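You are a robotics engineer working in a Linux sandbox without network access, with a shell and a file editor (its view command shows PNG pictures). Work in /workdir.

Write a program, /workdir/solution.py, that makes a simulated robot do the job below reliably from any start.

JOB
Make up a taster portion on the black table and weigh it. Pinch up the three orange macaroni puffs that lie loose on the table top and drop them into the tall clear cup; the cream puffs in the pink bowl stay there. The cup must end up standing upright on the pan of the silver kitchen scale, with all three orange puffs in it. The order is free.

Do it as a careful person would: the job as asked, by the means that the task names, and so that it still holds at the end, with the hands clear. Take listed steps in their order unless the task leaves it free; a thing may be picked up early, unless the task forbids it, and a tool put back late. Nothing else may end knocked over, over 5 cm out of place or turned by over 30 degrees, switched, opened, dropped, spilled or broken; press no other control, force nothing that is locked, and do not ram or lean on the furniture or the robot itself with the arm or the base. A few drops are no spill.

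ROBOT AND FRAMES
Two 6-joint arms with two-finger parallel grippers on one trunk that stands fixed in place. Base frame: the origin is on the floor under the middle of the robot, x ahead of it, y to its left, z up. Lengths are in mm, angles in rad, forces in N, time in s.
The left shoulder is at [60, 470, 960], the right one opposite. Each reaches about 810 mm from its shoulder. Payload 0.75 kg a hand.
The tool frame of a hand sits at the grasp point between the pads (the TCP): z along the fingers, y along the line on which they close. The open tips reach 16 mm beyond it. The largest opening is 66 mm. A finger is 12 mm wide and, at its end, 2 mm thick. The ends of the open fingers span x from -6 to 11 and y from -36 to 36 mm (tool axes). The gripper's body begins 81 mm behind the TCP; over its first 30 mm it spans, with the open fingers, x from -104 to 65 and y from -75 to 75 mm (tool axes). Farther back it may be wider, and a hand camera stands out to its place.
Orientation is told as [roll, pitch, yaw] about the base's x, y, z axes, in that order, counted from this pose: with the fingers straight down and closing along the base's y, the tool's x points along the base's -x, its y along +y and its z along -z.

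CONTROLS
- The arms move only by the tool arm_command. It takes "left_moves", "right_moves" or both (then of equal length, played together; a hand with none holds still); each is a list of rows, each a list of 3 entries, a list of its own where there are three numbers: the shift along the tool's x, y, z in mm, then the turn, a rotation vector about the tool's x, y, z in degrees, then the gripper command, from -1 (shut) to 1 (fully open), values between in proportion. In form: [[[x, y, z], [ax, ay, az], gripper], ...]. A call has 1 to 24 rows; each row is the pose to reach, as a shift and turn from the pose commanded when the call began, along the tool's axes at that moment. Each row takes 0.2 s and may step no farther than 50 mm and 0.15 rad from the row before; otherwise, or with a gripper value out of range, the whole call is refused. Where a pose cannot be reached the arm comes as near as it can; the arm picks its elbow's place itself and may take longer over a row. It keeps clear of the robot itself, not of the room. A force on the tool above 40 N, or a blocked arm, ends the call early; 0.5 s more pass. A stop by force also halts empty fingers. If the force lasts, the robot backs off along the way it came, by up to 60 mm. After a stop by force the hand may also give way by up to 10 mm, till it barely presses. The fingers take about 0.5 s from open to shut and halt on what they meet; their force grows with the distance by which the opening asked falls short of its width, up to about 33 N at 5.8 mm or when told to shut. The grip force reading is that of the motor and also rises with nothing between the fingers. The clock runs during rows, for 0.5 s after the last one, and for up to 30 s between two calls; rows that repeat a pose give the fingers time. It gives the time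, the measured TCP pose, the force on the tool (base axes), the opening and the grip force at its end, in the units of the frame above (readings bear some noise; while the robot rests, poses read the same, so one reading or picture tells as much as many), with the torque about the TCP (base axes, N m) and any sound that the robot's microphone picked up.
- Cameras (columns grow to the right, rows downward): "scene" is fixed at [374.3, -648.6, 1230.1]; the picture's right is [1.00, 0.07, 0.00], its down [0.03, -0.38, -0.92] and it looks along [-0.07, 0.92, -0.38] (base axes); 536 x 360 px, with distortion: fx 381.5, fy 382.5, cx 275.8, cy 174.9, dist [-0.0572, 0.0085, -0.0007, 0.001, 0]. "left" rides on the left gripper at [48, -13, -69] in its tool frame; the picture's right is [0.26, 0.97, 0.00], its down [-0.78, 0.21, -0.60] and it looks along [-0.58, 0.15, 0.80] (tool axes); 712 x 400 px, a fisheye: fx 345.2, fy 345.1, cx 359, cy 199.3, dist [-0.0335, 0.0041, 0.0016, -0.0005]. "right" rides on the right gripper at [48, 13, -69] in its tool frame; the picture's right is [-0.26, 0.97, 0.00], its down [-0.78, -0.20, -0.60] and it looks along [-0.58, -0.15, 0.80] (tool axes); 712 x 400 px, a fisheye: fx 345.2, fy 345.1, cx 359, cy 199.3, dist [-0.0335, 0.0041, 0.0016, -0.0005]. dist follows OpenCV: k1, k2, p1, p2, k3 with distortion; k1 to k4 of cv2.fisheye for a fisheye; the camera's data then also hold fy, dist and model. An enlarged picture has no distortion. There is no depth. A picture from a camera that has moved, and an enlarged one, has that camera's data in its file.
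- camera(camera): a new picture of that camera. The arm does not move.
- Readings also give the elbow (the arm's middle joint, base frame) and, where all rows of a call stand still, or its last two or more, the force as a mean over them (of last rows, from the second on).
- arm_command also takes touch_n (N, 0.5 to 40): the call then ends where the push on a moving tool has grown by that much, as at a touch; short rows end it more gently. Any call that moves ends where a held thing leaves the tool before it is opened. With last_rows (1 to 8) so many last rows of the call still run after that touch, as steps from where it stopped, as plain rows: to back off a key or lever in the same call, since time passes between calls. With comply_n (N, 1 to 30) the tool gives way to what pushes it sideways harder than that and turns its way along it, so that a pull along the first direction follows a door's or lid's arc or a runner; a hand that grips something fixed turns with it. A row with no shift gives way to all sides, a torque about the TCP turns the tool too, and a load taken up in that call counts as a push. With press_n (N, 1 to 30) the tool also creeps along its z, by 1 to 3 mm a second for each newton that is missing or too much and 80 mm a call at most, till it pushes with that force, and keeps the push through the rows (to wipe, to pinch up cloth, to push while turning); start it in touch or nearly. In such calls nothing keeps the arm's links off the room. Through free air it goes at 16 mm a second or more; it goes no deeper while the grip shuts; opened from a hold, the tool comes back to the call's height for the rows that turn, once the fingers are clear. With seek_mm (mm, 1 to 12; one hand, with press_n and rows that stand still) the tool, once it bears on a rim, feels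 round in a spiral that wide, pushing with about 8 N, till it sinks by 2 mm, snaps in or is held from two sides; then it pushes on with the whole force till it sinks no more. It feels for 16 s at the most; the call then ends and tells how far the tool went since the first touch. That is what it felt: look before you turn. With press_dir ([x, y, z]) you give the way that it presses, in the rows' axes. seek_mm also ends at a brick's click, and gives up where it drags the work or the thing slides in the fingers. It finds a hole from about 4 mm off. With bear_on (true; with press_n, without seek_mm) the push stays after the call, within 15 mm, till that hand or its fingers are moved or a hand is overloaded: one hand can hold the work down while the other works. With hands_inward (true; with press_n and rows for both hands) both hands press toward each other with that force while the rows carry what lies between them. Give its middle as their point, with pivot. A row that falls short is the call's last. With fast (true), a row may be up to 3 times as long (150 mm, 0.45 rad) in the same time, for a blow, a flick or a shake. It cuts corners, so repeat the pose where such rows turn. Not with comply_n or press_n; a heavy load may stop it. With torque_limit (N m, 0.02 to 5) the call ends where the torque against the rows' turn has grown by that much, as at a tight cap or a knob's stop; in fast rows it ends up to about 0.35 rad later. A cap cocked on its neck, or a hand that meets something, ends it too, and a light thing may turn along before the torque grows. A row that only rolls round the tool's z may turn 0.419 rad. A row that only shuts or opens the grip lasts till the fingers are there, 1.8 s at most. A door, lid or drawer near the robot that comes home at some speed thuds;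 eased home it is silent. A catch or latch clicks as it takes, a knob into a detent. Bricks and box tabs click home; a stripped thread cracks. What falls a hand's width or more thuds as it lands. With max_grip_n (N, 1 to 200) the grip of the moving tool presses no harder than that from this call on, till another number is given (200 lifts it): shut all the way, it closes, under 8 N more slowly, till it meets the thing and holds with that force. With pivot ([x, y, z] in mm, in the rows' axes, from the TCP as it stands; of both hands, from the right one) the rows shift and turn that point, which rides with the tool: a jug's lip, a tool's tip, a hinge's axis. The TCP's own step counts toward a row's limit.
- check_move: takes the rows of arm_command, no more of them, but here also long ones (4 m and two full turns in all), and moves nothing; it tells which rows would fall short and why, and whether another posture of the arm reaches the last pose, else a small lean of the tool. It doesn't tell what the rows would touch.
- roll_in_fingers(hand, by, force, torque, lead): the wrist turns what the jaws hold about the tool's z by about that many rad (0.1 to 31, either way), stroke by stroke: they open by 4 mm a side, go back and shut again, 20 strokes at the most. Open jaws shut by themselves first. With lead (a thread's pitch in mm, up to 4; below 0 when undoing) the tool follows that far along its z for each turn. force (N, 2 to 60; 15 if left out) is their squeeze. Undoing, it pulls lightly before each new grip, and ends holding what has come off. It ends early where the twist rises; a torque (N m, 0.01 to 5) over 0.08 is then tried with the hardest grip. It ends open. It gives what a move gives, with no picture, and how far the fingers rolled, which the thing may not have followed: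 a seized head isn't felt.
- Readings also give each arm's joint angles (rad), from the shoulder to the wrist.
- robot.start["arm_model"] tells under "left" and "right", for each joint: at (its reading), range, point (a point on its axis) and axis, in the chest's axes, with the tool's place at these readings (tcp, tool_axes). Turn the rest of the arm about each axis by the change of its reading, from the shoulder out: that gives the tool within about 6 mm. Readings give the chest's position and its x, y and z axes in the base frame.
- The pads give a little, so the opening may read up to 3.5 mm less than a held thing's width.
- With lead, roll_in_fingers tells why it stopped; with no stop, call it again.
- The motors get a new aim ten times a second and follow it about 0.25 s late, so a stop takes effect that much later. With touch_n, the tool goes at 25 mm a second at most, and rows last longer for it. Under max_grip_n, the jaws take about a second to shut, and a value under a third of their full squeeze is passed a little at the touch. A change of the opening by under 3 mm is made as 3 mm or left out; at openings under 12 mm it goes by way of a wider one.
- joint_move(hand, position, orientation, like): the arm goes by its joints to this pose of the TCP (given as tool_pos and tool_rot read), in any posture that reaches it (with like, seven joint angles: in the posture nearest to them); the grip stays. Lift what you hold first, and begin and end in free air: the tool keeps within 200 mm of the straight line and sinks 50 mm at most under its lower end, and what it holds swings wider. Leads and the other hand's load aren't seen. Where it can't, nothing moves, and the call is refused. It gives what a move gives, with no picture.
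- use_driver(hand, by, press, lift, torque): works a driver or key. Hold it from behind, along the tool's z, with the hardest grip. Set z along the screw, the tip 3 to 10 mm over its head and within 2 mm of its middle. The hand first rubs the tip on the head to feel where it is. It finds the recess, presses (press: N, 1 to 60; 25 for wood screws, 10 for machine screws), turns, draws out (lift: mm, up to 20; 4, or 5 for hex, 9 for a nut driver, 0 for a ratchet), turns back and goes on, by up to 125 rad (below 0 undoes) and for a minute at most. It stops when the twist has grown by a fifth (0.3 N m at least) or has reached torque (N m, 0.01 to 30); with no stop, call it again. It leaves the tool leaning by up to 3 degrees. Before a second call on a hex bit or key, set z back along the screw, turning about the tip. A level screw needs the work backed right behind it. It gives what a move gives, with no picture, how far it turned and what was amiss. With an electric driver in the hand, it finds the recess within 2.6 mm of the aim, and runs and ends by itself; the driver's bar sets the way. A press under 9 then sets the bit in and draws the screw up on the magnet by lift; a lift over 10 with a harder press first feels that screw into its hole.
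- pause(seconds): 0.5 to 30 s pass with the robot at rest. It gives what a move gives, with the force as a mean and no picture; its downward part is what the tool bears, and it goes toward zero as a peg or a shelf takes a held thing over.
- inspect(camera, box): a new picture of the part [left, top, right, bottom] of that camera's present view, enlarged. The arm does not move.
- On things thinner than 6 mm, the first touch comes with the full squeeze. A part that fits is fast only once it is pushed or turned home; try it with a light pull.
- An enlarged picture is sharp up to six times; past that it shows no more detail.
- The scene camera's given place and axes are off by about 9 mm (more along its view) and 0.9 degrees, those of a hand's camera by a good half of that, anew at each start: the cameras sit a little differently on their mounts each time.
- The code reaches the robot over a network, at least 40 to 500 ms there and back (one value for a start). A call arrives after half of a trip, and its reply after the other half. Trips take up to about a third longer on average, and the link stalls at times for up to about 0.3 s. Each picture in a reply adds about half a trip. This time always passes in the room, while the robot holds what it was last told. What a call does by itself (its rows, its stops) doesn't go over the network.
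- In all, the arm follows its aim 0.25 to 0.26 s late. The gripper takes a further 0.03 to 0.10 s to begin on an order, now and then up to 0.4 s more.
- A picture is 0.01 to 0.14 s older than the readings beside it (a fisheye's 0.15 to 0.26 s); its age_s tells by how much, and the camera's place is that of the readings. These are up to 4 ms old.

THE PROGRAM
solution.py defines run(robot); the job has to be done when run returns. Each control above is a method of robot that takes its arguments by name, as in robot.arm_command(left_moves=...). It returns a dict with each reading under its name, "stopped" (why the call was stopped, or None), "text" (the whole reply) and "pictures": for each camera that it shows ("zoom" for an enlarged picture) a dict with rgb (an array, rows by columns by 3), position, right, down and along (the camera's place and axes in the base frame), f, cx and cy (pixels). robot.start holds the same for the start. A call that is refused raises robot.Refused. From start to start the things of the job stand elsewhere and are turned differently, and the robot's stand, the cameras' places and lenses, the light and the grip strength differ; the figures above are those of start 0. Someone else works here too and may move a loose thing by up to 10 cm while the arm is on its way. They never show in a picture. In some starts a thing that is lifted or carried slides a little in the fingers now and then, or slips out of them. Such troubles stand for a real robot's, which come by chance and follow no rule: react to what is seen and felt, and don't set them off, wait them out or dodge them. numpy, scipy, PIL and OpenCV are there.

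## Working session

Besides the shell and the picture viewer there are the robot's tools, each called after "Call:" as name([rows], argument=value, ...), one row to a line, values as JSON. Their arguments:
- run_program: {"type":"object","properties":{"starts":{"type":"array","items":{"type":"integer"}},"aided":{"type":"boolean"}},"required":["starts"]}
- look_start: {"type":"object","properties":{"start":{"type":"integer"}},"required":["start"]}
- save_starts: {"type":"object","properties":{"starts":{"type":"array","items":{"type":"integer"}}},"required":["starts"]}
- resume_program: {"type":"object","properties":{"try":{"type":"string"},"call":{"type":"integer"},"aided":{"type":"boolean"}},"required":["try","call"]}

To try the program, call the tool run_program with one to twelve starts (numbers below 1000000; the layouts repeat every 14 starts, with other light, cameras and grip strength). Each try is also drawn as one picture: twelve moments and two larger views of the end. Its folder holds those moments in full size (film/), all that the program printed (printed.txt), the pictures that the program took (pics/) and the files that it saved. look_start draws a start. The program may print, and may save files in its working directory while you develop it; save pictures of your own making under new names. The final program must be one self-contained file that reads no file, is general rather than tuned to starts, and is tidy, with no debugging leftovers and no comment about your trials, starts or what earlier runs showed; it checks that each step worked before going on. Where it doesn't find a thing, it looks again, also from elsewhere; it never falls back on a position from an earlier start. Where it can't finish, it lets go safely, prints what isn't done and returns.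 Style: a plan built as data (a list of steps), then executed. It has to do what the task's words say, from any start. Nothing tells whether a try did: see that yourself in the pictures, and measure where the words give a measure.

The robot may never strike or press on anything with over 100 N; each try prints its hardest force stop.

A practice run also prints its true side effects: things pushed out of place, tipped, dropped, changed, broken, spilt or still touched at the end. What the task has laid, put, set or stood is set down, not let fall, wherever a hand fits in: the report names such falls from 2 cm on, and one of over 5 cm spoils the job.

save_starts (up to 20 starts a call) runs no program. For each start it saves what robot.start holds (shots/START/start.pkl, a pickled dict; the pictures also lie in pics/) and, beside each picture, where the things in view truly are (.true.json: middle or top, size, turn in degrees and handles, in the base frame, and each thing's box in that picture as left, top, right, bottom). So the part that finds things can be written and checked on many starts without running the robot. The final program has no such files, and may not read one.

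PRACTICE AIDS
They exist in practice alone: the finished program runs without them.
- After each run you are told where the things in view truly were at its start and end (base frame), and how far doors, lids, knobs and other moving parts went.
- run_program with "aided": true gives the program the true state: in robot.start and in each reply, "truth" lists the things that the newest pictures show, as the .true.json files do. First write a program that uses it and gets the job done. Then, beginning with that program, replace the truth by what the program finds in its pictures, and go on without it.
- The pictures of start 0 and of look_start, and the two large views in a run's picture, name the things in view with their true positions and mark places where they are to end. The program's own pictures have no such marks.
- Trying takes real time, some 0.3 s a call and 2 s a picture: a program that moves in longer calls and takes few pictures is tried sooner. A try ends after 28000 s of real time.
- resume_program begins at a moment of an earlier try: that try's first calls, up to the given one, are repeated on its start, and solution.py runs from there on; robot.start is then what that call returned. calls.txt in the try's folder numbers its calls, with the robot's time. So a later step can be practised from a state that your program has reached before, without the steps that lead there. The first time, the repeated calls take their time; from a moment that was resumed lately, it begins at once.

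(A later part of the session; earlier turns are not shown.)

View /tmp/m_scene0.png

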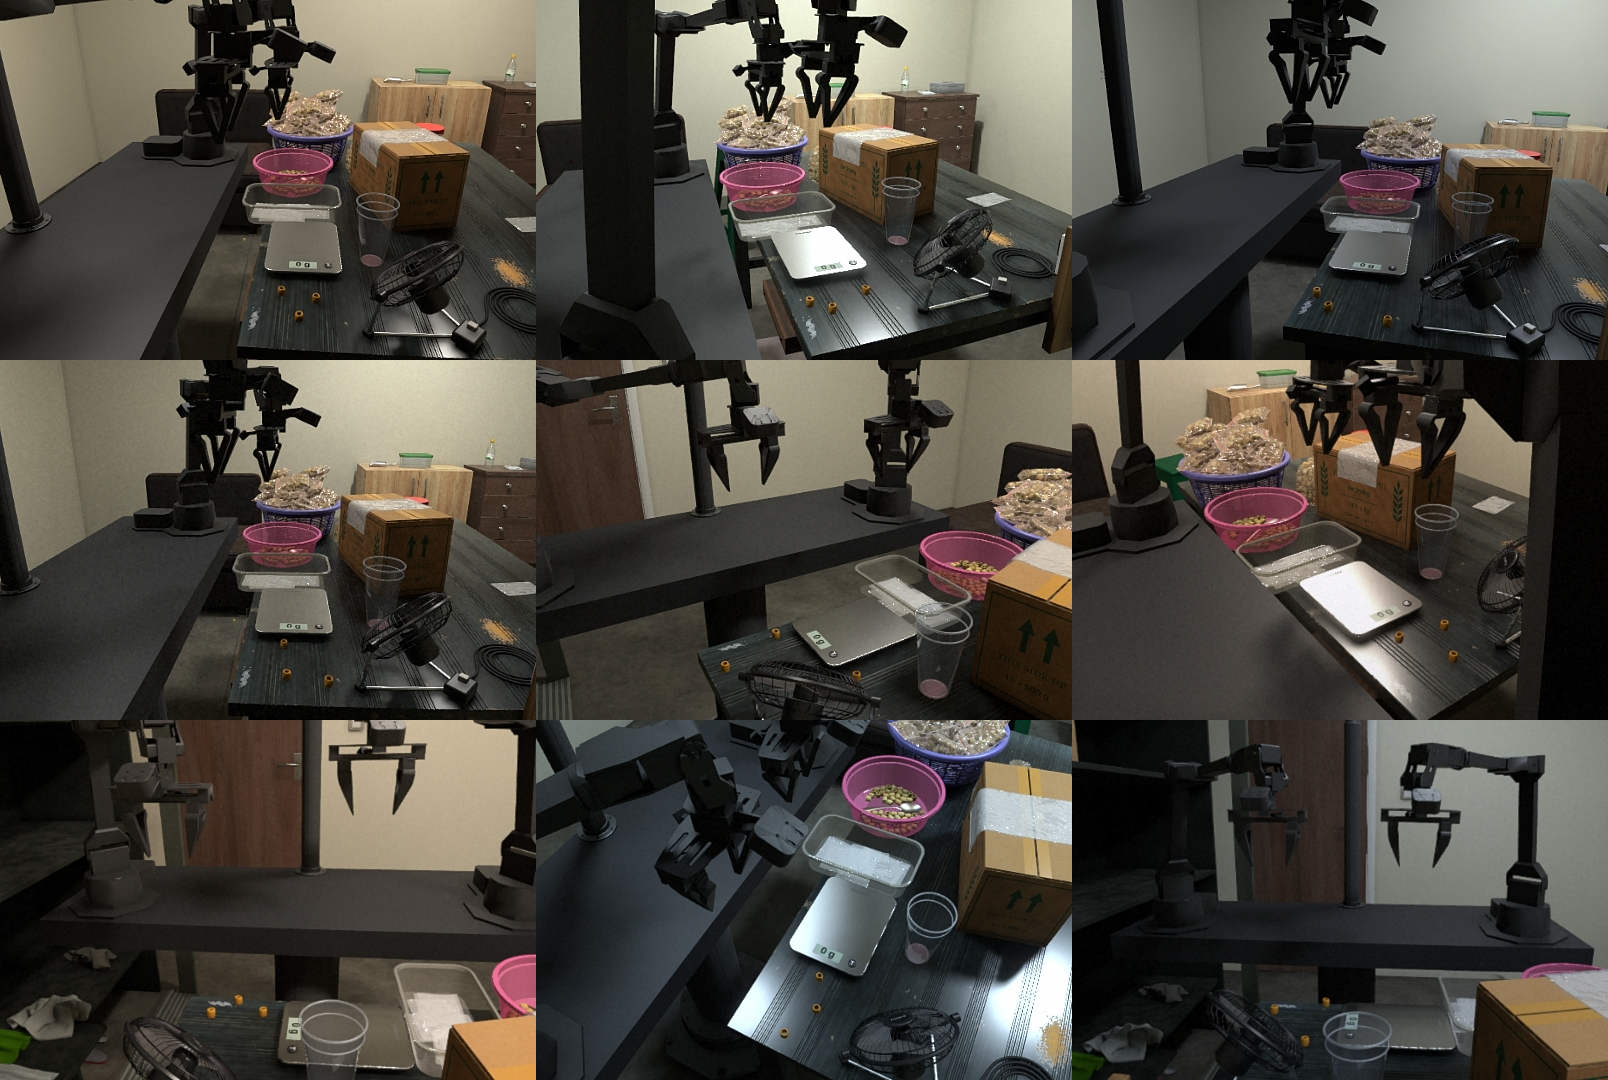

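View /tmp/m_left0.png

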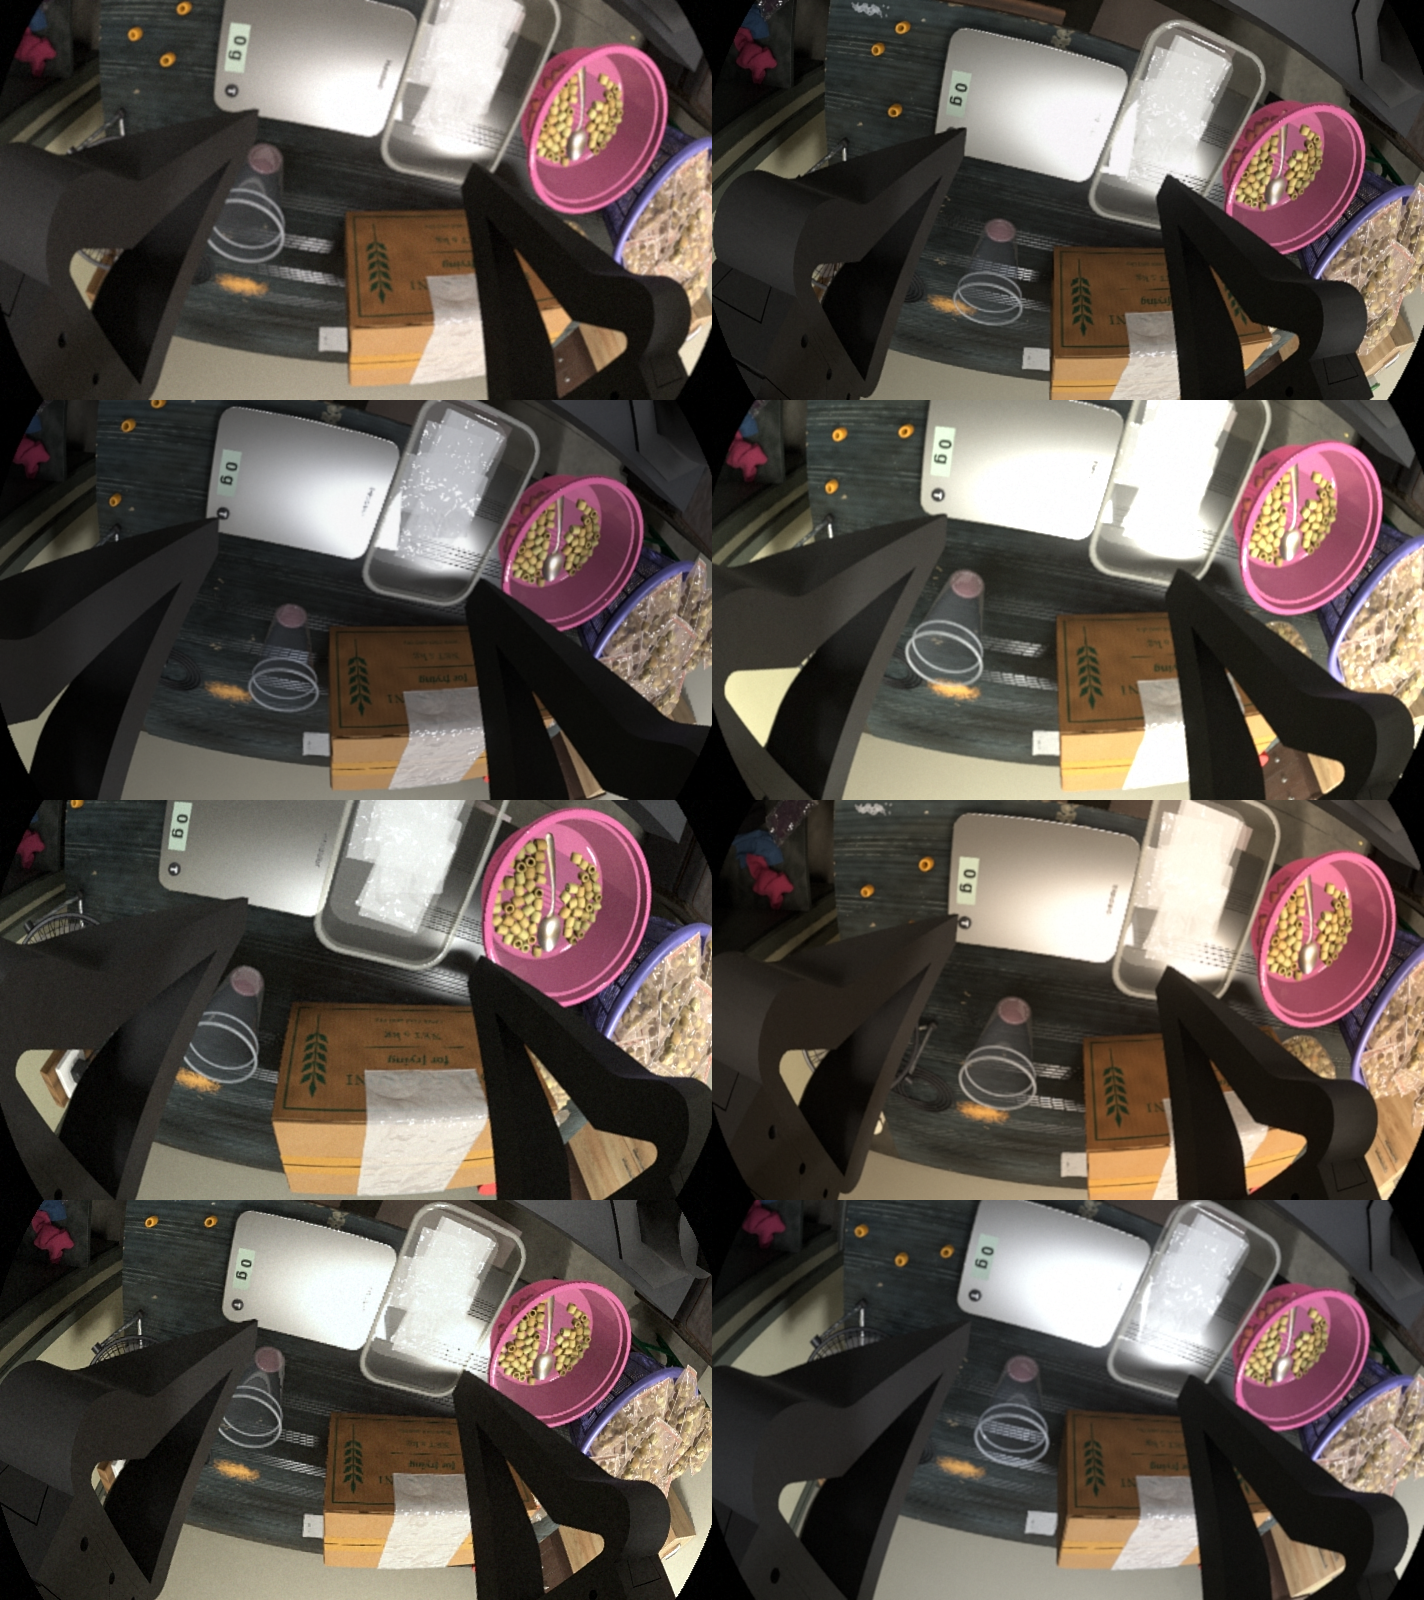

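View /tmp/m_right0.png

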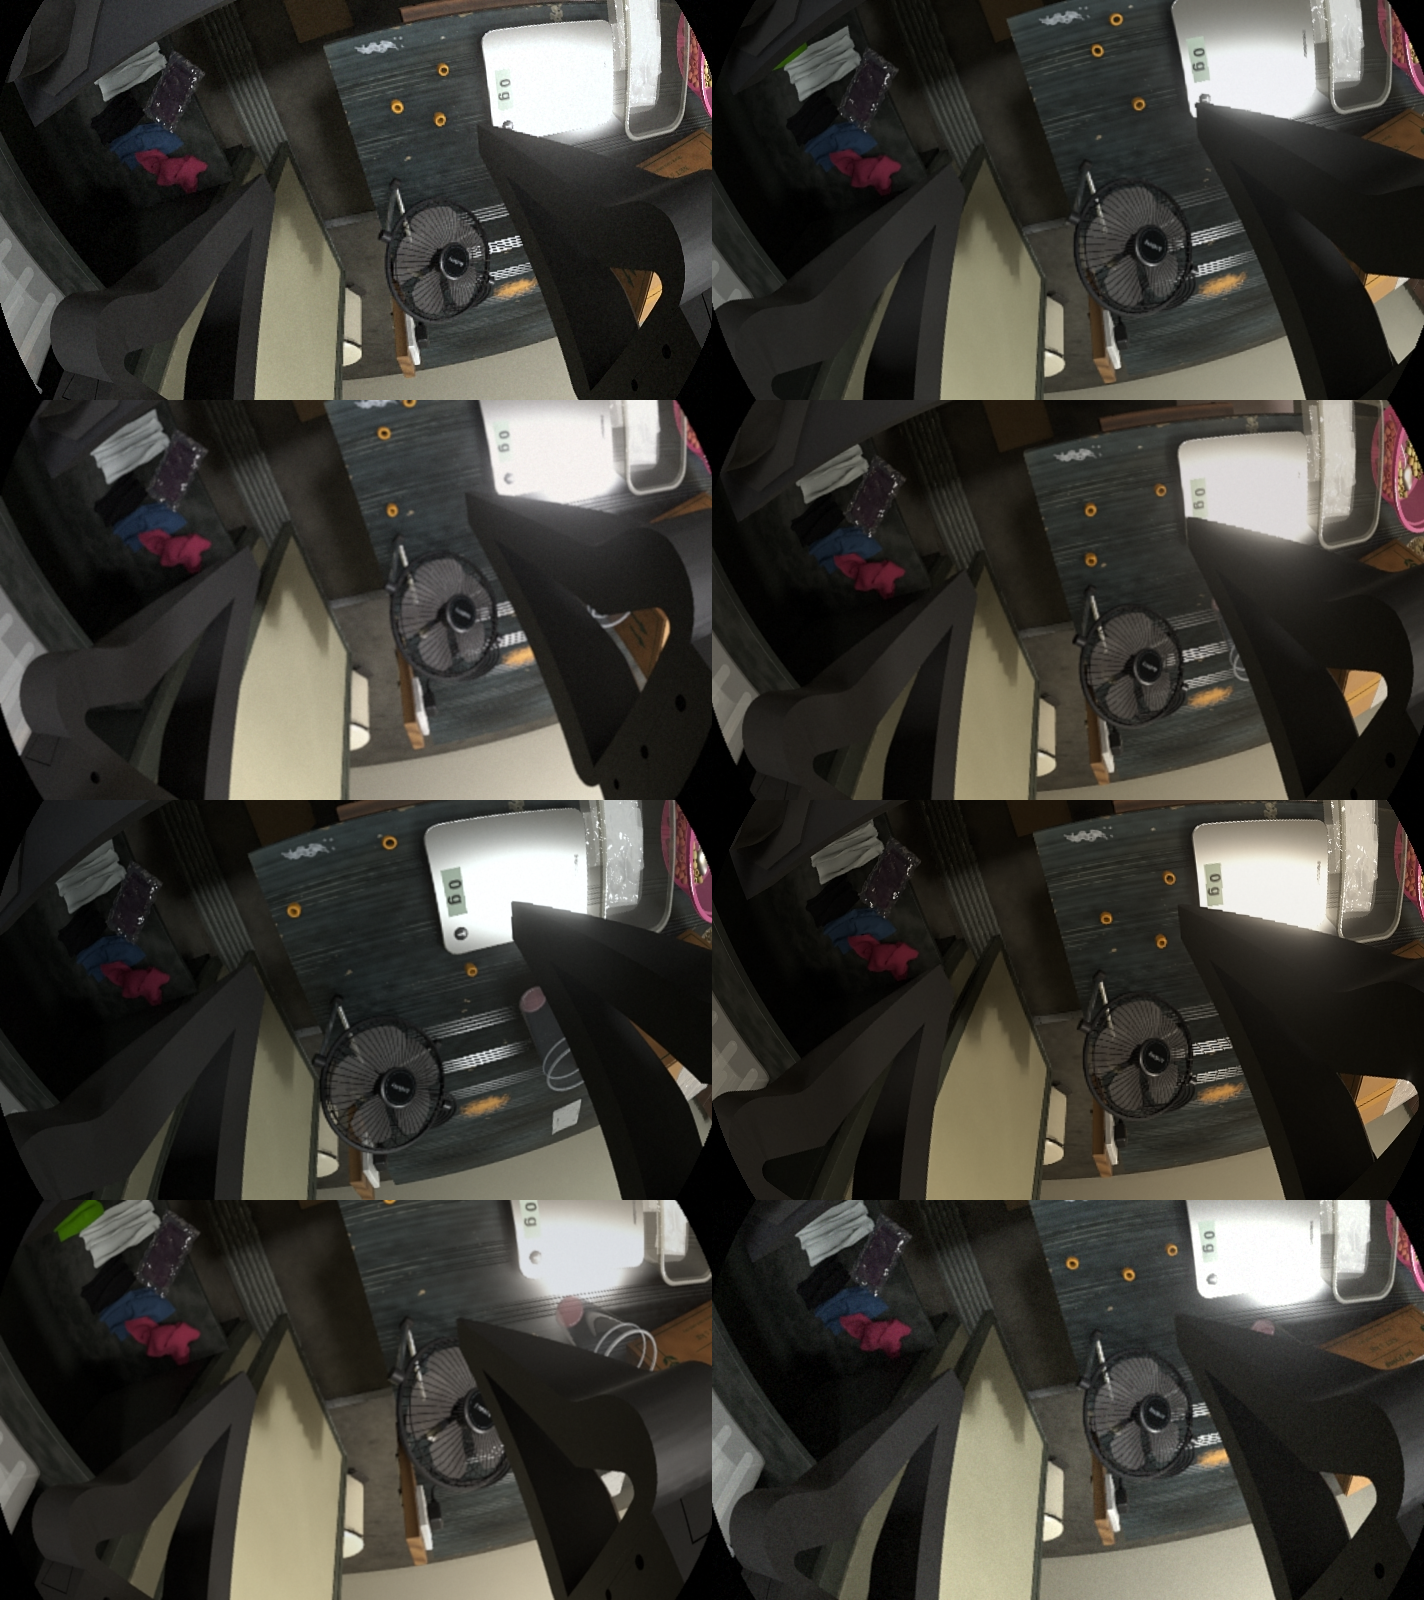

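```bash
cd /workdir; mkdir -p dev; cat > dev/geo.py <<'E'
import numpy as np, cv2, json, pickle
from scipy.spatial.transform import Rotation as Rot
R0=np.diag([-1.,1,-1])
def tool_R(rpy): return Rot.from_euler('xyz',rpy).as_matrix()@R0
def cam_R(p): return np.array([p['right'],p['down'],p['along']],float).T
def proj_c(p,X):
    X=np.atleast_2d(X).astype(float)
    f=p['f']; fy=p.get('fy',f); k=p.get('dist'); m=p.get('model')
    if m=='fisheye':
        r=np.hypot(X[:,0],X[:,1])+1e-12; th=np.arctan2(r,X[:,2])
        td=th*(1+k[0]*th**2+k[1]*th**4+k[2]*th**6+k[3]*th**8)
        x=X[:,0]/r*td;y=X[:,1]/r*td
    else:
        x=X[:,0]/X[:,2];y=X[:,1]/X[:,2]
        if k is not None:
            r2=x*x+y*y; c=1+k[0]*r2+k[1]*r2**2+k[4]*r2**3
            x,y=x*c+2*k[2]*x*y+k[3]*(r2+2*x*x), y*c+k[2]*(r2+2*y*y)+2*k[3]*x*y
    return np.c_[f*x+p['cx'],fy*y+p['cy']]
def proj(p,X,R=None,t=None):
    R=cam_R(p) if R is None else R; t=np.array(p['position']) if t is None else t
    return proj_c(p,(np.atleast_2d(X)-t)@R)
def load(s): return pickle.load(open(f'/workdir/shots/{s}/start.pkl','rb'))
def truth(s,c): return json.load(open(f'/workdir/shots/{s}/pics/000_{c}.true.json'))['things']
E
cat > dev/a1.py <<'E'
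from geo import *
np.set_printoptions(precision=2,suppress=True,linewidth=200)
for s in range(20):
    d=load(s)
    for h in ['left','right']:
        p=d['pictures'][h]; R=tool_R(d[h+'_tool_rot']); t=np.array(d[h+'_tool_pos'])
        c=R.T@(p['position']-t); A=R.T@cam_R(p)
        e=[]
        for x in truth(s,h):
            if x['name'] in('macaroni puff','kitchen scale tare button'):
                b=x['box']; e.append(np.array([(b[0]+b[2])/2,(b[1]+b[3])/2])-proj(p,x['centre'])[0])
        print(s,h,c,A[:,2],A[:,0],p['f'],p['cx'],p['cy'],p['rgb'].shape[:2],np.round(np.array(e)).tolist())
E
cd dev; python3 a1.py
```

```text
0 left [ 48.28 -11.79 -68.27] [-0.58  0.15  0.8 ] [0.26 0.97 0.  ] 345.2 359.0 199.3 (400, 712) [[-11.0, -8.0], [-11.0, -9.0], [-11.0, -9.0], [-10.0, -11.0]]
0 right [ 47.37  12.04 -71.42] [-0.58 -0.15  0.8 ] [-0.26  0.97  0.  ] 345.2 359.0 199.3 (400, 712) [[0.0, 7.0], [-0.0, 6.0], [-1.0, 6.0], [-0.0, 3.0]]Traceback (most recent call last):
  File "/workdir/dev/a1.py", line 11, in <module>
    b=x['box']; e.append(np.array([(b[0]+b[2])/2,(b[1]+b[3])/2])-proj(p,x['centre'])[0])
      ~^^^^^^^
KeyError: 'box'
```

Call:
look_start(start=11)

```text
clock: 0.0
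left_tool_pos: [292.3, 200.2, 1124.3]
left_tool_rot: [0.007, 0.007, 0.0]
left_ft_force: [0.6, 0.0, 1.0]
left_ft_torque: [-0.04, 0.02, -0.01]
left_grip_width: 65.9
left_gripper_force: 0.1
left_joint angles: [0.859, 0.019, 0.0, 1.333, 0.002, 1.801, 0.859]
left_elbow: [102.9, 421.0, 1259.0]
right_tool_pos: [276.1, -87.7, 1083.6]
right_tool_rot: [-0.012, 0.005, 0.001]
right_ft_force: [0.1, 0.5, -0.5]
right_ft_torque: [0.06, -0.04, -0.01]
right_grip_width: 65.9
right_gripper_force: 0.2
right_joint angles: [1.056, 0.305, 0.0, 1.08, 0.0, 1.77, 1.054]
right_elbow: [132.1, -341.8, 1228.0]
chest position: [0.1, 0.2, 959.7]
chest axes: [[1.0, 0.0, 0.0], [0.0, 1.0, 0.0], [0.0, 0.0, 1.0]]
pictures: runs/002_start11/pics/000_scene.png, runs/002_start11/pics/000_right.png, runs/002_start11/pics/000_left.png
```

```bash
cd /workdir/dev; sed -i "s/if x\['name'\] in(/if 'box' in x and x['name'] in(/" a1.py; python3 a1.py; python3 -c "
import json
for s in [1,6,4]:
  for c in ['scene','left','right']:
    for x in json.load(open(f'../shots/{s}/pics/000_{c}.true.json'))['things']:
      if x['name'] in ('desk fan','fan head','fan rotor','glove pack'): print(s,c,x)
"
```

```text
0 left [ 48.28 -11.79 -68.27] [-0.58  0.15  0.8 ] [0.26 0.97 0.  ] 345.2 359.0 199.3 (400, 712) [[-11.0, -8.0], [-11.0, -9.0], [-11.0, -9.0], [-10.0, -11.0]]
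0 right [ 47.37  12.04 -71.42] [-0.58 -0.15  0.8 ] [-0.26  0.97  0.  ] 345.2 359.0 199.3 (400, 712) [[0.0, 7.0], [-0.0, 6.0], [-1.0, 6.0], [-0.0, 3.0]]
1 left [ 44.01 -10.46 -62.01] [-0.58  0.15  0.8 ] [ 0.26  0.97 -0.  ] 345.2 359.0 199.3 (400, 712) [[-0.0, 3.0], [-3.0, -1.0], [-0.0, 1.0]]
1 right [ 47.74  12.48 -71.35] [-0.58 -0.15  0.8 ] [-0.26  0.97  0.  ] 345.2 359.0 199.3 (400, 712) [[-6.0, 14.0], [-5.0, 15.0], [-6.0, 15.0], [-5.0, 10.0]]
2 left [ 48.28 -11.78 -68.41] [-0.58  0.15  0.8 ] [ 0.26  0.97 -0.  ] 345.2 359.0 199.3 (400, 712) [[-28.0, -15.0], [-29.0, -14.0], [-30.0, -11.0], [-28.0, -11.0]]
2 right [ 47.5   12.46 -71.28] [-0.58 -0.15  0.8 ] [-0.26  0.97  0.  ] 345.2 359.0 199.3 (400, 712) [[-3.0, -7.0], [-3.0, -6.0], [1.0, -6.0], [-0.0, -11.0]]
3 left [ 48.52 -11.64 -68.39] [-0.58  0.15  0.8 ] [0.26 0.97 0.  ] 345.2 359.0 199.3 (400, 712) [[-15.0, -1.0], [-13.0, -1.0], [-15.0, -5.0], [-13.0, -5.0]]
3 right [ 47.76  11.84 -71.61] [-0.58 -0.15  0.8 ] [-0.26  0.97  0.  ] 345.2 359.0 199.3 (400, 712) [[-11.0, 19.0], [-12.0, 18.0], [-13.0, 19.0]]
4 left [ 48.38 -11.56 -68.32] [-0.58  0.15  0.8 ] [ 0.25  0.97 -0.  ] 345.2 359.0 199.3 (400, 712) [[-9.0, -5.0], [-7.0, -3.0]]
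4 right [ 47.68  12.09 -71.64] [-0.58 -0.15  0.8 ] [-0.26  0.97  0.  ] 345.2 359.0 199.3 (400, 712) [[-14.0, 13.0], [-12.0, 9.0], [-9.0, 7.0]]
5 left [ 48.39 -11.82 -67.95] [-0.58  0.15  0.8 ] [ 0.26  0.97 -0.  ] 345.2 359.0 199.3 (400, 712) [[8.0, 25.0], [11.0, 28.0], [10.0, 23.0]]
5 right [ 47.81  12.09 -71.33] [-0.58 -0.15  0.8 ] [-0.26  0.97 -0.  ] 345.2 359.0 199.3 (400, 712) [[8.0, 8.0], [11.0, 6.0], [9.0, 4.0]]
6 left [ 48.64 -11.52 -68.08] [-0.58  0.15  0.8 ] [ 0.26  0.97 -0.  ] 345.2 359.0 199.3 (400, 712) [[4.0, -19.0], [6.0, -17.0], [4.0, -15.0], [1.0, -15.0]]
6 right [ 47.74  12.06 -71.48] [-0.58 -0.15  0.8 ] [-0.25  0.97 -0.  ] 345.2 359.0 199.3 (400, 712) [[-1.0, 3.0], [-2.0, 3.0], [-2.0, 2.0], [-1.0, 2.0]]
7 left [ 48.35 -11.64 -68.33] [-0.58  0.15  0.8 ] [0.26 0.97 0.  ] 345.2 359.0 199.3 (400, 712) [[-1.0, -31.0], [-1.0, -33.0], [0.0, -29.0], [-1.0, -27.0]]
7 right [ 47.48  12.15 -71.68] [-0.58 -0.15  0.8 ] [-0.26  0.97 -0.  ] 345.2 359.0 199.3 (400, 712) [[-5.0, -8.0], [-6.0, -9.0], [-4.0, -8.0], [-4.0, -6.0]]
8 left [ 48.49 -11.58 -68.27] [-0.58  0.15  0.8 ] [ 0.26  0.97 -0.  ] 345.2 359.0 199.3 (400, 712) [[15.0, 4.0], [14.0, 9.0], [11.0, 4.0]]
8 right [ 47.5   11.76 -71.58] [-0.58 -0.15  0.8 ] [-0.25  0.97 -0.  ] 345.2 359.0 199.3 (400, 712) [[3.0, -0.0], [4.0, 4.0], [-2.0, 2.0], [-3.0, 5.0]]
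9 left [ 48.77 -11.79 -68.21] [-0.58  0.15  0.8 ] [0.26 0.97 0.  ] 345.2 359.0 199.3 (400, 712) [[5.0, 9.0], [6.0, 9.0], [4.0, 10.0], [4.0, 11.0]]
9 right [ 47.6   12.25 -71.32] [-0.58 -0.15  0.8 ] [-0.26  0.97  0.  ] 345.2 359.0 199.3 (400, 712) [[-5.0, -10.0], [-6.0, -10.0], [-3.0, -8.0]]
10 left [ 48.39 -11.95 -68.17] [-0.58  0.15  0.8 ] [ 0.26  0.97 -0.  ] 345.2 359.0 199.3 (400, 712) [[-6.0, 6.0], [-4.0, 7.0], [-1.0, 4.0], [-1.0, 2.0]]
10 right [ 47.6   12.   -71.84] [-0.58 -0.15  0.8 ] [-0.26  0.97 -0.  ] 345.2 359.0 199.3 (400, 712) [[-3.0, 7.0], [-0.0, 7.0], [-0.0, 4.0], [0.0, 4.0]]
11 left [ 48.58 -11.72 -68.25] [-0.58  0.15  0.8 ] [ 0.26  0.97 -0.  ] 345.2 359.0 199.3 (400, 712) [[5.0, 14.0], [3.0, 15.0], [5.0, 14.0]]
11 right [ 47.44  11.89 -71.51] [-0.58 -0.15  0.8 ] [-0.26  0.97 -0.  ] 345.2 359.0 199.3 (400, 712) [[-13.0, -3.0], [-14.0, -2.0], [-13.0, -4.0]]
12 left [ 48.68 -11.55 -67.99] [-0.58  0.15  0.8 ] [0.26 0.97 0.  ] 345.2 359.0 199.3 (400, 712) [[-0.0, -4.0], [1.0, -4.0], [4.0, -7.0], [4.0, -9.0]]
12 right [ 47.2   12.01 -71.05] [-0.58 -0.15  0.8 ] [-0.26  0.97  0.  ] 345.2 359.0 199.3 (400, 712) [[3.0, 16.0], [5.0, 14.0], [1.0, 1.0]]
13 left [ 48.33 -11.83 -68.31] [-0.58  0.15  0.8 ] [0.25 0.97 0.  ] 345.2 359.0 199.3 (400, 712) [[2.0, 11.0], [1.0, 13.0], [2.0, 13.0], [5.0, 9.0]]
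13 right [ 47.84  12.36 -71.39] [-0.58 -0.15  0.8 ] [-0.26  0.97  0.  ] 345.2 359.0 199.3 (400, 712) [[3.0, -19.0], [3.0, -21.0], [2.0, -21.0], [4.0, -15.0]]
14 left [ 48.45 -11.85 -68.26] [-0.57  0.15  0.8 ] [ 0.26  0.97 -0.  ] 345.2 359.0 199.3 (400, 712) [[-10.0, -10.0], [-9.0, -11.0], [-10.0, -10.0], [-9.0, -13.0]]
14 right [ 47.85  12.06 -71.53] [-0.57 -0.15  0.8 ] [-0.26  0.97 -0.  ] 345.2 359.0 199.3 (400, 712) [[-6.0, 2.0], [-6.0, 2.0], [-6.0, 1.0]]
15 left [ 48.51 -11.98 -68.21] [-0.58  0.15  0.8 ] [0.26 0.97 0.  ] 345.2 359.0 199.3 (400, 712) [[4.0, -6.0], [-1.0, -6.0], [3.0, -7.0], [-2.0, -4.0]]
15 right [ 47.83  12.25 -71.77] [-0.58 -0.15  0.8 ] [-0.26  0.97  0.  ] 345.2 359.0 199.3 (400, 712) [[-6.0, 22.0], [-4.0, 23.0], [-5.0, 23.0], [-5.0, 19.0]]
16 left [ 48.78 -11.85 -68.23] [-0.58  0.15  0.8 ] [0.25 0.97 0.  ] 345.2 359.0 199.3 (400, 712) [[-21.0, -23.0], [-23.0, -22.0], [-21.0, -20.0]]
16 right [ 47.57  12.22 -71.51] [-0.58 -0.15  0.8 ] [-0.26  0.97 -0.  ] 345.2 359.0 199.3 (400, 712) [[-5.0, -6.0], [-4.0, -6.0], [-1.0, -6.0], [-2.0, -10.0]]
17 left [ 48.64 -11.82 -68.28] [-0.58  0.15  0.8 ] [ 0.25  0.97 -0.  ] 345.2 359.0 199.3 (400, 712) [[-10.0, -11.0], [-9.0, -11.0], [-9.0, -14.0], [-7.0, -13.0]]
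17 right [ 47.53  12.34 -71.52] [-0.58 -0.15  0.8 ] [-0.26  0.97 -0.  ] 345.2 359.0 199.3 (400, 712) [[-6.0, 19.0], [-6.0, 17.0], [-8.0, 19.0]]
18 left [ 48.54 -11.59 -68.17] [-0.58  0.15  0.8 ] [0.25 0.97 0.  ] 345.2 359.0 199.3 (400, 712) [[-14.0, 1.0], [-15.0, 2.0], [-16.0, 3.0]]
18 right [ 47.7   12.14 -71.42] [-0.58 -0.15  0.8 ] [-0.26  0.97 -0.  ] 345.2 359.0 199.3 (400, 712) [[-15.0, 19.0], [-18.0, 17.0], [-16.0, 10.0], [-17.0, 12.0]]
19 left [ 48.58 -11.72 -68.1 ] [-0.58  0.15  0.8 ] [ 0.26  0.97 -0.  ] 345.2 359.0 199.3 (400, 712) [[17.0, 18.0], [11.0, 20.0], [15.0, 22.0]]
19 right [ 47.66  12.28 -71.59] [-0.58 -0.15  0.8 ] [-0.26  0.97 -0.  ] 345.2 359.0 199.3 (400, 712) [[13.0, 6.0], [16.0, 5.0], [13.0, 2.0]]
1 scene {'name': 'fan rotor', 'centre': [577.0, -141.0, 825.0], 'moves': 'turns', 'axis': [-0.52, 0.53, 0.67], 'pivot': [577.0, -140.0, 826.0], 'now': -0.0, 'shut_open': [0.0, 360.0], 'box': [382, 215, 448, 271]}
1 scene {'name': 'fan head', 'centre': [579.0, -143.0, 822.0], 'handles': [[618.0, -182.0, 891.0]], 'moves': 'turns', 'axis': [0.71, 0.7, 0.0], 'pivot': [577.0, -140.0, 826.0], 'now': 42.0, 'shut_open': [0.0, 60.0], 'box': [377, 208, 456, 281]}
1 left {'name': 'fan rotor', 'centre': [577.0, -141.0, 825.0], 'moves': 'turns', 'axis': [-0.52, 0.53, 0.67], 'pivot': [577.0, -140.0, 826.0], 'now': -0.0, 'shut_open': [0.0, 360.0], 'box': [101, 259, 132, 281]}
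1 left {'name': 'fan head', 'centre': [579.0, -143.0, 822.0], 'handles': [[618.0, -182.0, 891.0]], 'moves': 'turns', 'axis': [0.71, 0.7, 0.0], 'pivot': [577.0, -140.0, 826.0], 'now': 42.0, 'shut_open': [0.0, 60.0], 'box': [97, 258, 134, 294]}
1 right {'name': 'fan rotor', 'centre': [577.0, -141.0, 825.0], 'moves': 'turns', 'axis': [-0.52, 0.53, 0.67], 'pivot': [577.0, -140.0, 826.0], 'now': -0.0, 'shut_open': [0.0, 360.0], 'box': [371, 187, 474, 308]}
1 right {'name': 'fan head', 'centre': [579.0, -143.0, 822.0], 'handles': [[618.0, -182.0, 891.0]], 'moves': 'turns', 'axis': [0.71, 0.7, 0.0], 'pivot': [577.0, -140.0, 826.0], 'now': 42.0, 'shut_open': [0.0, 60.0], 'box': [362, 178, 481, 319]}
6 scene {'name': 'fan rotor', 'centre': [577.0, -141.0, 825.0], 'moves': 'turns', 'axis': [-0.52, 0.53, 0.67], 'pivot': [577.0, -140.0, 826.0], 'now': -0.0, 'shut_open': [0.0, 360.0], 'box': [135, 307, 218, 365]}
6 scene {'name': 'fan head', 'centre': [579.0, -143.0, 822.0], 'handles': [[618.0, -182.0, 891.0]], 'moves': 'turns', 'axis': [0.71, 0.7, 0.0], 'pivot': [577.0, -140.0, 826.0], 'now': 42.0, 'shut_open': [0.0, 60.0], 'box': [123, 296, 238, 365]}
6 scene {'name': 'desk fan', 'centre': [607.0, -171.0, 777.0], 'size': [208.0, 152.0, 114.0], 'yaw': -136.0, 'tilt': 0, 'foot_top_z': [720.0, 834.0], 'box': [146, 300, 168, 341]}
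6 left {'name': 'fan rotor', 'centre': [577.0, -141.0, 825.0], 'moves': 'turns', 'axis': [-0.52, 0.53, 0.67], 'pivot': [577.0, -140.0, 826.0], 'now': -0.0, 'shut_open': [0.0, 360.0], 'box': [105, 143, 147, 159]}
6 left {'name': 'fan head', 'centre': [579.0, -143.0, 822.0], 'handles': [[618.0, -182.0, 891.0]], 'moves': 'turns', 'axis': [0.71, 0.7, 0.0], 'pivot': [577.0, -140.0, 826.0], 'now': 42.0, 'shut_open': [0.0, 60.0], 'box': [89, 132, 161, 165]}
6 left {'name': 'desk fan', 'centre': [607.0, -171.0, 777.0], 'size': [208.0, 152.0, 114.0], 'yaw': -136.0, 'tilt': 0, 'foot_top_z': [720.0, 834.0], 'box': [91, 109, 147, 156]}
6 right {'name': 'fan rotor', 'centre': [577.0, -141.0, 825.0], 'moves': 'turns', 'axis': [-0.52, 0.53, 0.67], 'pivot': [577.0, -140.0, 826.0], 'now': -0.0, 'shut_open': [0.0, 360.0], 'box': [406, 146, 502, 280]}
6 right {'name': 'fan head', 'centre': [579.0, -143.0, 822.0], 'handles': [[618.0, -182.0, 891.0]], 'moves': 'turns', 'axis': [0.71, 0.7, 0.0], 'pivot': [577.0, -140.0, 826.0], 'now': 42.0, 'shut_open': [0.0, 60.0], 'box': [395, 134, 508, 295]}
6 right {'name': 'desk fan', 'centre': [607.0, -171.0, 777.0], 'size': [208.0, 152.0, 114.0], 'yaw': -136.0, 'tilt': 0, 'foot_top_z': [720.0, 834.0], 'box': [386, 115, 436, 244]}
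4 scene {'name': 'glove pack', 'centre': [633.0, 403.0, 922.0], 'corners': [[767.0, 367.0, 931.0], [737.0, 494.0, 931.0], [540.0, 447.0, 866.0], [569.0, 321.0, 866.0]], 'top_z': 933.0, 'own_corners': [[540.0, 447.0, 866.0], [569.0, 321.0, 866.0], [767.0, 367.0, 931.0], [737.0, 494.0, 931.0]], 'lies_open': 0.84, 'box': [471, 179, 557, 224]}
4 left {'name': 'glove pack', 'centre': [633.0, 403.0, 922.0], 'corners': [[767.0, 367.0, 931.0], [737.0, 494.0, 931.0], [540.0, 447.0, 866.0], [569.0, 321.0, 866.0]], 'top_z': 933.0, 'own_corners': [[540.0, 447.0, 866.0], [569.0, 321.0, 866.0], [767.0, 367.0, 931.0], [737.0, 494.0, 931.0]], 'lies_open': 0.84, 'box': [357, 267, 490, 396]}
4 right {'name': 'glove pack', 'centre': [633.0, 403.0, 922.0], 'corners': [[767.0, 367.0, 931.0], [737.0, 494.0, 931.0], [540.0, 447.0, 866.0], [569.0, 321.0, 866.0]], 'top_z': 933.0, 'own_corners': [[540.0, 447.0, 866.0], [569.0, 321.0, 866.0], [767.0, 367.0, 931.0], [737.0, 494.0, 931.0]], 'lies_open': 0.84, 'box': [672, 260, 710, 306]}
```

```bash
cd /workdir; cat > dev/explib.py <<'E'
import numpy as np, pickle
from scipy.spatial.transform import Rotation as Rot
R0=np.diag([-1.,1,-1])
def tool_R(rpy): return Rot.from_euler('xyz',rpy).as_matrix()@R0
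def ori(yaw,tilt,side=0):
    return Rot.from_euler('z',yaw,degrees=True).as_matrix()@Rot.from_euler('y',-tilt,degrees=True).as_matrix()@Rot.from_euler('x',side,degrees=True).as_matrix()@R0
class X:
    def __init__(s,robot):
        s.r=robot; s.last=robot.start; s.log=[]; s.g={'left':1.,'right':1.}
    def pose(s,h): return np.array(s.last[h+'_tool_pos']),tool_R(s.last[h+'_tool_rot'])
    def move(s,h,p,R,g=None,step=35,hold=0,**kw):
        p0,Rm=s.pose(h)
        if g is not None: s.g[h]=g
        d=Rm.T@(np.array(p)-p0); w=Rot.from_matrix(Rm.T@R).as_rotvec()
        n=int(max(1,np.ceil(np.linalg.norm(d)/step),np.ceil(np.linalg.norm(w)/0.12)))
        n=min(n,24-hold)
        rows=[[(d*i/n).tolist(),np.degrees(w*i/n).tolist(),s.g[h]] for i in list(range(1,n+1))+[n]*hold]
        s.last=s.r.arm_command(**{h+'_moves':rows},**kw)
        p1,R1=s.pose(h)
        print(h,'t',s.last['clock'],'goal',np.round(p,1),'err',np.round(p1-p,1),np.round(np.degrees(Rot.from_matrix(R1@R.T).as_rotvec()),2),'F',s.last[h+'_ft_force'],'w',s.last[h+'_grip_width'],s.last[h+'_gripper_force'],s.last['stopped'],list(s.last.get('pictures',{})))
        return s.last
    def shot(s,h,tag=''):
        s.last=s.r.camera(camera=h); s.log.append((h,tag,s.last)); return s.last
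    def truth(s,name):
        return [t for t in s.r.start['truth'] if t['name']==name]
    def save(s): pickle.dump((s.r.start,s.log),open('log.pkl','wb'))
E
cat > /tmp/body.py <<'E'
def run(robot):
    x=X(robot)
    print(str(robot.start['truth'])[:600])
    sc=np.array(x.truth('kitchen scale')[0]['centre'])
    r=x.move('right',[250,-400,1080],ori(0,0))
    print(r['text']); print(r.keys())
    for (dx,dy,z,yaw,tilt) in [(-80,0,1050,0,0),(-80,-60,1000,0,0),(0,-30,1000,-30,0),(0,-30,1000,-30,-20),(0,-30,1000,-30,20),(30,0,980,-80,0),(30,0,980,30,0),(-40,-80,950,0,15),(50,-60,980,-30,30),(-80,0,1050,0,0)]:
        p=[sc[0]+dx,sc[1]+dy,z]
        x.move('left',p,ori(yaw,tilt)); x.move('left',p,ori(yaw,tilt)); r=x.shot('left')
    print(r['text'])
    p=[sc[0]-30,sc[1]+10,830]
    x.move('left',[p[0],p[1],950],ori(0,0))
    for g in [1,0.3,-0.3,-1]:
        x.move('left',p,ori(0,0),g,hold=3); x.shot('left','g')
    x.move('left',[p[0],p[1],1050],ori(0,0),1)
    x.move('left',[250,400,1080],ori(0,0))
    for (dx,dy,z,yaw,tilt) in [(-80,-150,1050,0,0),(-80,-200,950,0,0),(-30,-130,950,40,0),(-30,-130,950,40,20),(-30,-130,950,40,-20),(-30,-130,950,80,0),(-30,-160,870,20,25),(-30,-30,1000,60,45),(-80,-150,1050,0,0)]:
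        p=[sc[0]+dx,sc[1]+dy,z]
        x.move('right',p,ori(yaw,tilt)); x.move('right',p,ori(yaw,tilt)); r=x.shot('right')
    p=[sc[0]-20,sc[1]-60,820]
    x.move('right',[p[0],p[1],950],ori(55,20))
    for g in [1,0.3,-0.3,-1]:
        x.move('right',p,ori(55,20),g,hold=3); x.shot('right','g')
    x.shot('scene')
    x.move('right',[p[0],p[1],1000],ori(55,20),1)
    x.save()
E
cat dev/explib.py /tmp/body.py > solution.py
```

```text
(no output)
```

Call:
run_program(starts=[7], aided=true)

```text
start 7: the program crashed; ended at 5 s after 4 calls; force stops 0; side effects: none; picture: runs/003_start7/film.png
truly, at the start (base frame, mm): macaroni puff middle [412.0, -122.0, 728.0], turned 83.0 degrees; clear cup middle [546.0, 87.0, 795.0], turned 79.0 degrees; macaroni puff middle [380.0, -192.0, 728.0], turned 176.0 degrees; macaroni puff middle [387.0, -58.0, 728.0], turned -15.0 degrees; kitchen scale pan top [380.0, 98.0, 738.0], turned 0.0 degrees; kitchen scale middle [380.0, 80.0, 729.0], turned 0.0 degrees; kitchen scale tare button middle [435.0, -6.0, 739.0], slid to -0.0 (shut 0.0, open 2.0); fan rotor middle [577.0, -141.0, 825.0], turned to -0.0 degrees (shut 0.0, open 360.0); fan head middle [579.0, -143.0, 822.0], turned to 42.0 degrees (shut 0.0, open 60.0); clear tub middle [344.0, 258.0, 752.0], turned -89.0 degrees; zip bag middle [314.0, 252.0, 725.0]; zip bag middle [340.0, 258.0, 725.0]; zip bag middle [294.0, 264.0, 724.0]; zip bag middle [295.0, 268.0, 726.0]; zip bag middle [345.0, 270.0, 727.0]; zip bag middle [382.0, 273.0, 725.0]
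truly, at the end (base frame, mm): macaroni puff middle [412.0, -122.0, 728.0], turned 83.0 degrees; clear cup middle [546.0, 87.0, 795.0], turned 79.0 degrees; macaroni puff middle [380.0, -192.0, 728.0], turned 176.0 degrees; macaroni puff middle [387.0, -58.0, 728.0], turned -15.0 degrees; kitchen scale pan top [380.0, 98.0, 738.0], turned 0.0 degrees; kitchen scale middle [380.0, 80.0, 729.0], turned 0.0 degrees; kitchen scale tare button middle [435.0, -6.0, 739.0], slid to -0.0 (shut 0.0, open 2.0); clear tub middle [344.0, 258.0, 752.0], turned -89.0 degrees; zip bag middle [314.0, 252.0, 725.0]; zip bag middle [340.0, 258.0, 725.0]; zip bag middle [294.0, 264.0, 724.0]; zip bag middle [295.0, 268.0, 726.0]; zip bag middle [345.0, 270.0, 727.0]; zip bag middle [382.0, 273.0, 725.0]; zip bag middle [390.0, 275.0, 724.0]; fan rotor middle [577.0, -141.0, 825.0], turned to -0.0 degrees (shut 0.0, open 360.0)
truly, parts that move: kitchen scale tare button slides from 0 (shut) to 2 (open) mm: -0 at the start, -0 to -0 on the way, -0 at the end; fan rotor turns from 0 (shut) to 360 (open) degrees: -0 at the start, -0 to -0 on the way, -0 at the end; fan head turns from 0 (shut) to 60 (open) degrees: 42 at the start, 42 to 42 on the way, 42 at the end
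0, 15.0, 16.0], 'yaw': 176.0, 'tilt': 0, 'foot_top_z': [720.0, 736.0]}, {'name': 'macaroni puff', 'centre': [387.0, -58.0, 728.0], 'size': [15.0, 15.0, 16.0], 'yaw': -15.0, 'tilt': 0, 'foot_top_z': [720.0, 736.0]}, {'name': 'kitchen scale pan', '
right t 2.1 goal [ 250 -400 1080] err [ 2.   1.9 -2.3] [ 0.11  0.4  -0.11] F [8.3, 4.0, 6.3] w 66.0 0.1 None []
clock: 2.1
left_tool_pos: [280.5, 75.6, 1086.4]
left_tool_rot: [0.012, 0.005, -0.002]
left_ft_force: [4.8, -10.3, 7.5]
left_ft_torque: [0.33, 0.13, 0.03]
left_grip_width: 66.0
left_gripper_force: 0.1
left_joint angles: [1.061, 0.361, 0.0, 0.984, 0.0, 1.808, 1.059]
left_elbow: [139.0, 328.9, 1219.2]
right_tool_pos: [252.0, -398.1, 1077.7]
right_tool_rot: [0.002, 0.007, -0.002]
right_ft_force: [8.3, 4.0, 6.3]
right_ft_torque: [-0.15, 0.16, -0.04]
right_grip_width: 66.0
right_gripper_force: 0.1
right_joint angles: [0.354, -0.504, 0.0, 1.988, 0.003, 1.663, 0.354]
right_elbow: [-26.9, -502.1, 1251.1]
right joints allow a turn about the tool's z of: [2.618, -3.316]
chest position: [0.0, -0.0, 960.1]
chest axes: [[1.0, 0.0, 0.0], [0.0, 1.0, 0.0], [0.0, 0.0, 1.0]]
dict_keys(['stopped', 'text', 'clock', 'left_tool_pos', 'left_tool_rot', 'left_ft_force', 'left_ft_torque', 'left_grip_width', 'left_gripper_force', 'left_joint angles', 'left_elbow', 'right_tool_pos', 'right_tool_rot', 'right_ft_force', 'right_ft_torque', 'right_grip_width', 'right_gripper_force', 'right_joint angles', 'right_elbow', "right joints allow a turn about the tool's z of", 'chest position', 'chest axes', 'truth', 'pictures'])
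left t 3.3 goal [ 300.   80. 1050.] err [ 0.4 -0.6  0.5] [ 0.52  0.29 -0.  ] F [8.2, -12.7, 8.3] w 66.0 0.1 None []
left t 4.4 goal [ 300.   80. 1050.] err [ 0.5 -1.5 -9. ] [ 0.52  0.52 -0.  ] F [12.7, -21.0, 8.2] w 66.0 0.1 None []
Traceback (most recent call last):
  File "solution.py", line 35, in run
    x.move('left',p,ori(yaw,tilt)); x.move('left',p,ori(yaw,tilt)); r=x.shot('left')
    ~~~~~~^^^^^^^^^^^^^^^^^^^^^^^^
  File "solution.py", line 12, in move
    p0,Rm=s.pose(h)
          ~~~~~~^^^
  File "solution.py", line 10, in pose
    def pose(s,h): return np.array(s.last[h+'_tool_pos']),tool_R(s.last[h+'_tool_rot'])
                                   ~~~~~~^^^^^^^^^^^^^^^
KeyError: 'left_tool_pos'
```

```bash
cd /workdir; python3 - <<'E'
s=open('dev/explib.py').read()
s=s.replace("s.last=s.r.camera(camera=h); s.log.append((h,tag,s.last)); return s.last","r=s.r.camera(camera=h); s.log.append((h,tag,dict(s.last,**r))); return r")
open('dev/explib.py','w').write(s)
s=open('/tmp/body.py').read()
s=s.replace("    print(str(robot.start['truth'])[:600])\n","").replace("    print(r['text']); print(r.keys())\n","")
s=s.replace("x.move('left',p,ori(yaw,tilt)); x.move('left',p,ori(yaw,tilt));","x.move('left',p,ori(yaw,tilt)); x.move('left',*x.pose('left'));x.move('left',*x.pose('left'));")
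s=s.replace("x.move('right',p,ori(yaw,tilt)); x.move('right',p,ori(yaw,tilt));","x.move('right',p,ori(yaw,tilt),hold=4); x.move('right',*x.pose('right'));")
open('/tmp/body.py','w').write(s)
E
cat dev/explib.py /tmp/body.py > solution.py
```

```text
(no output)
```

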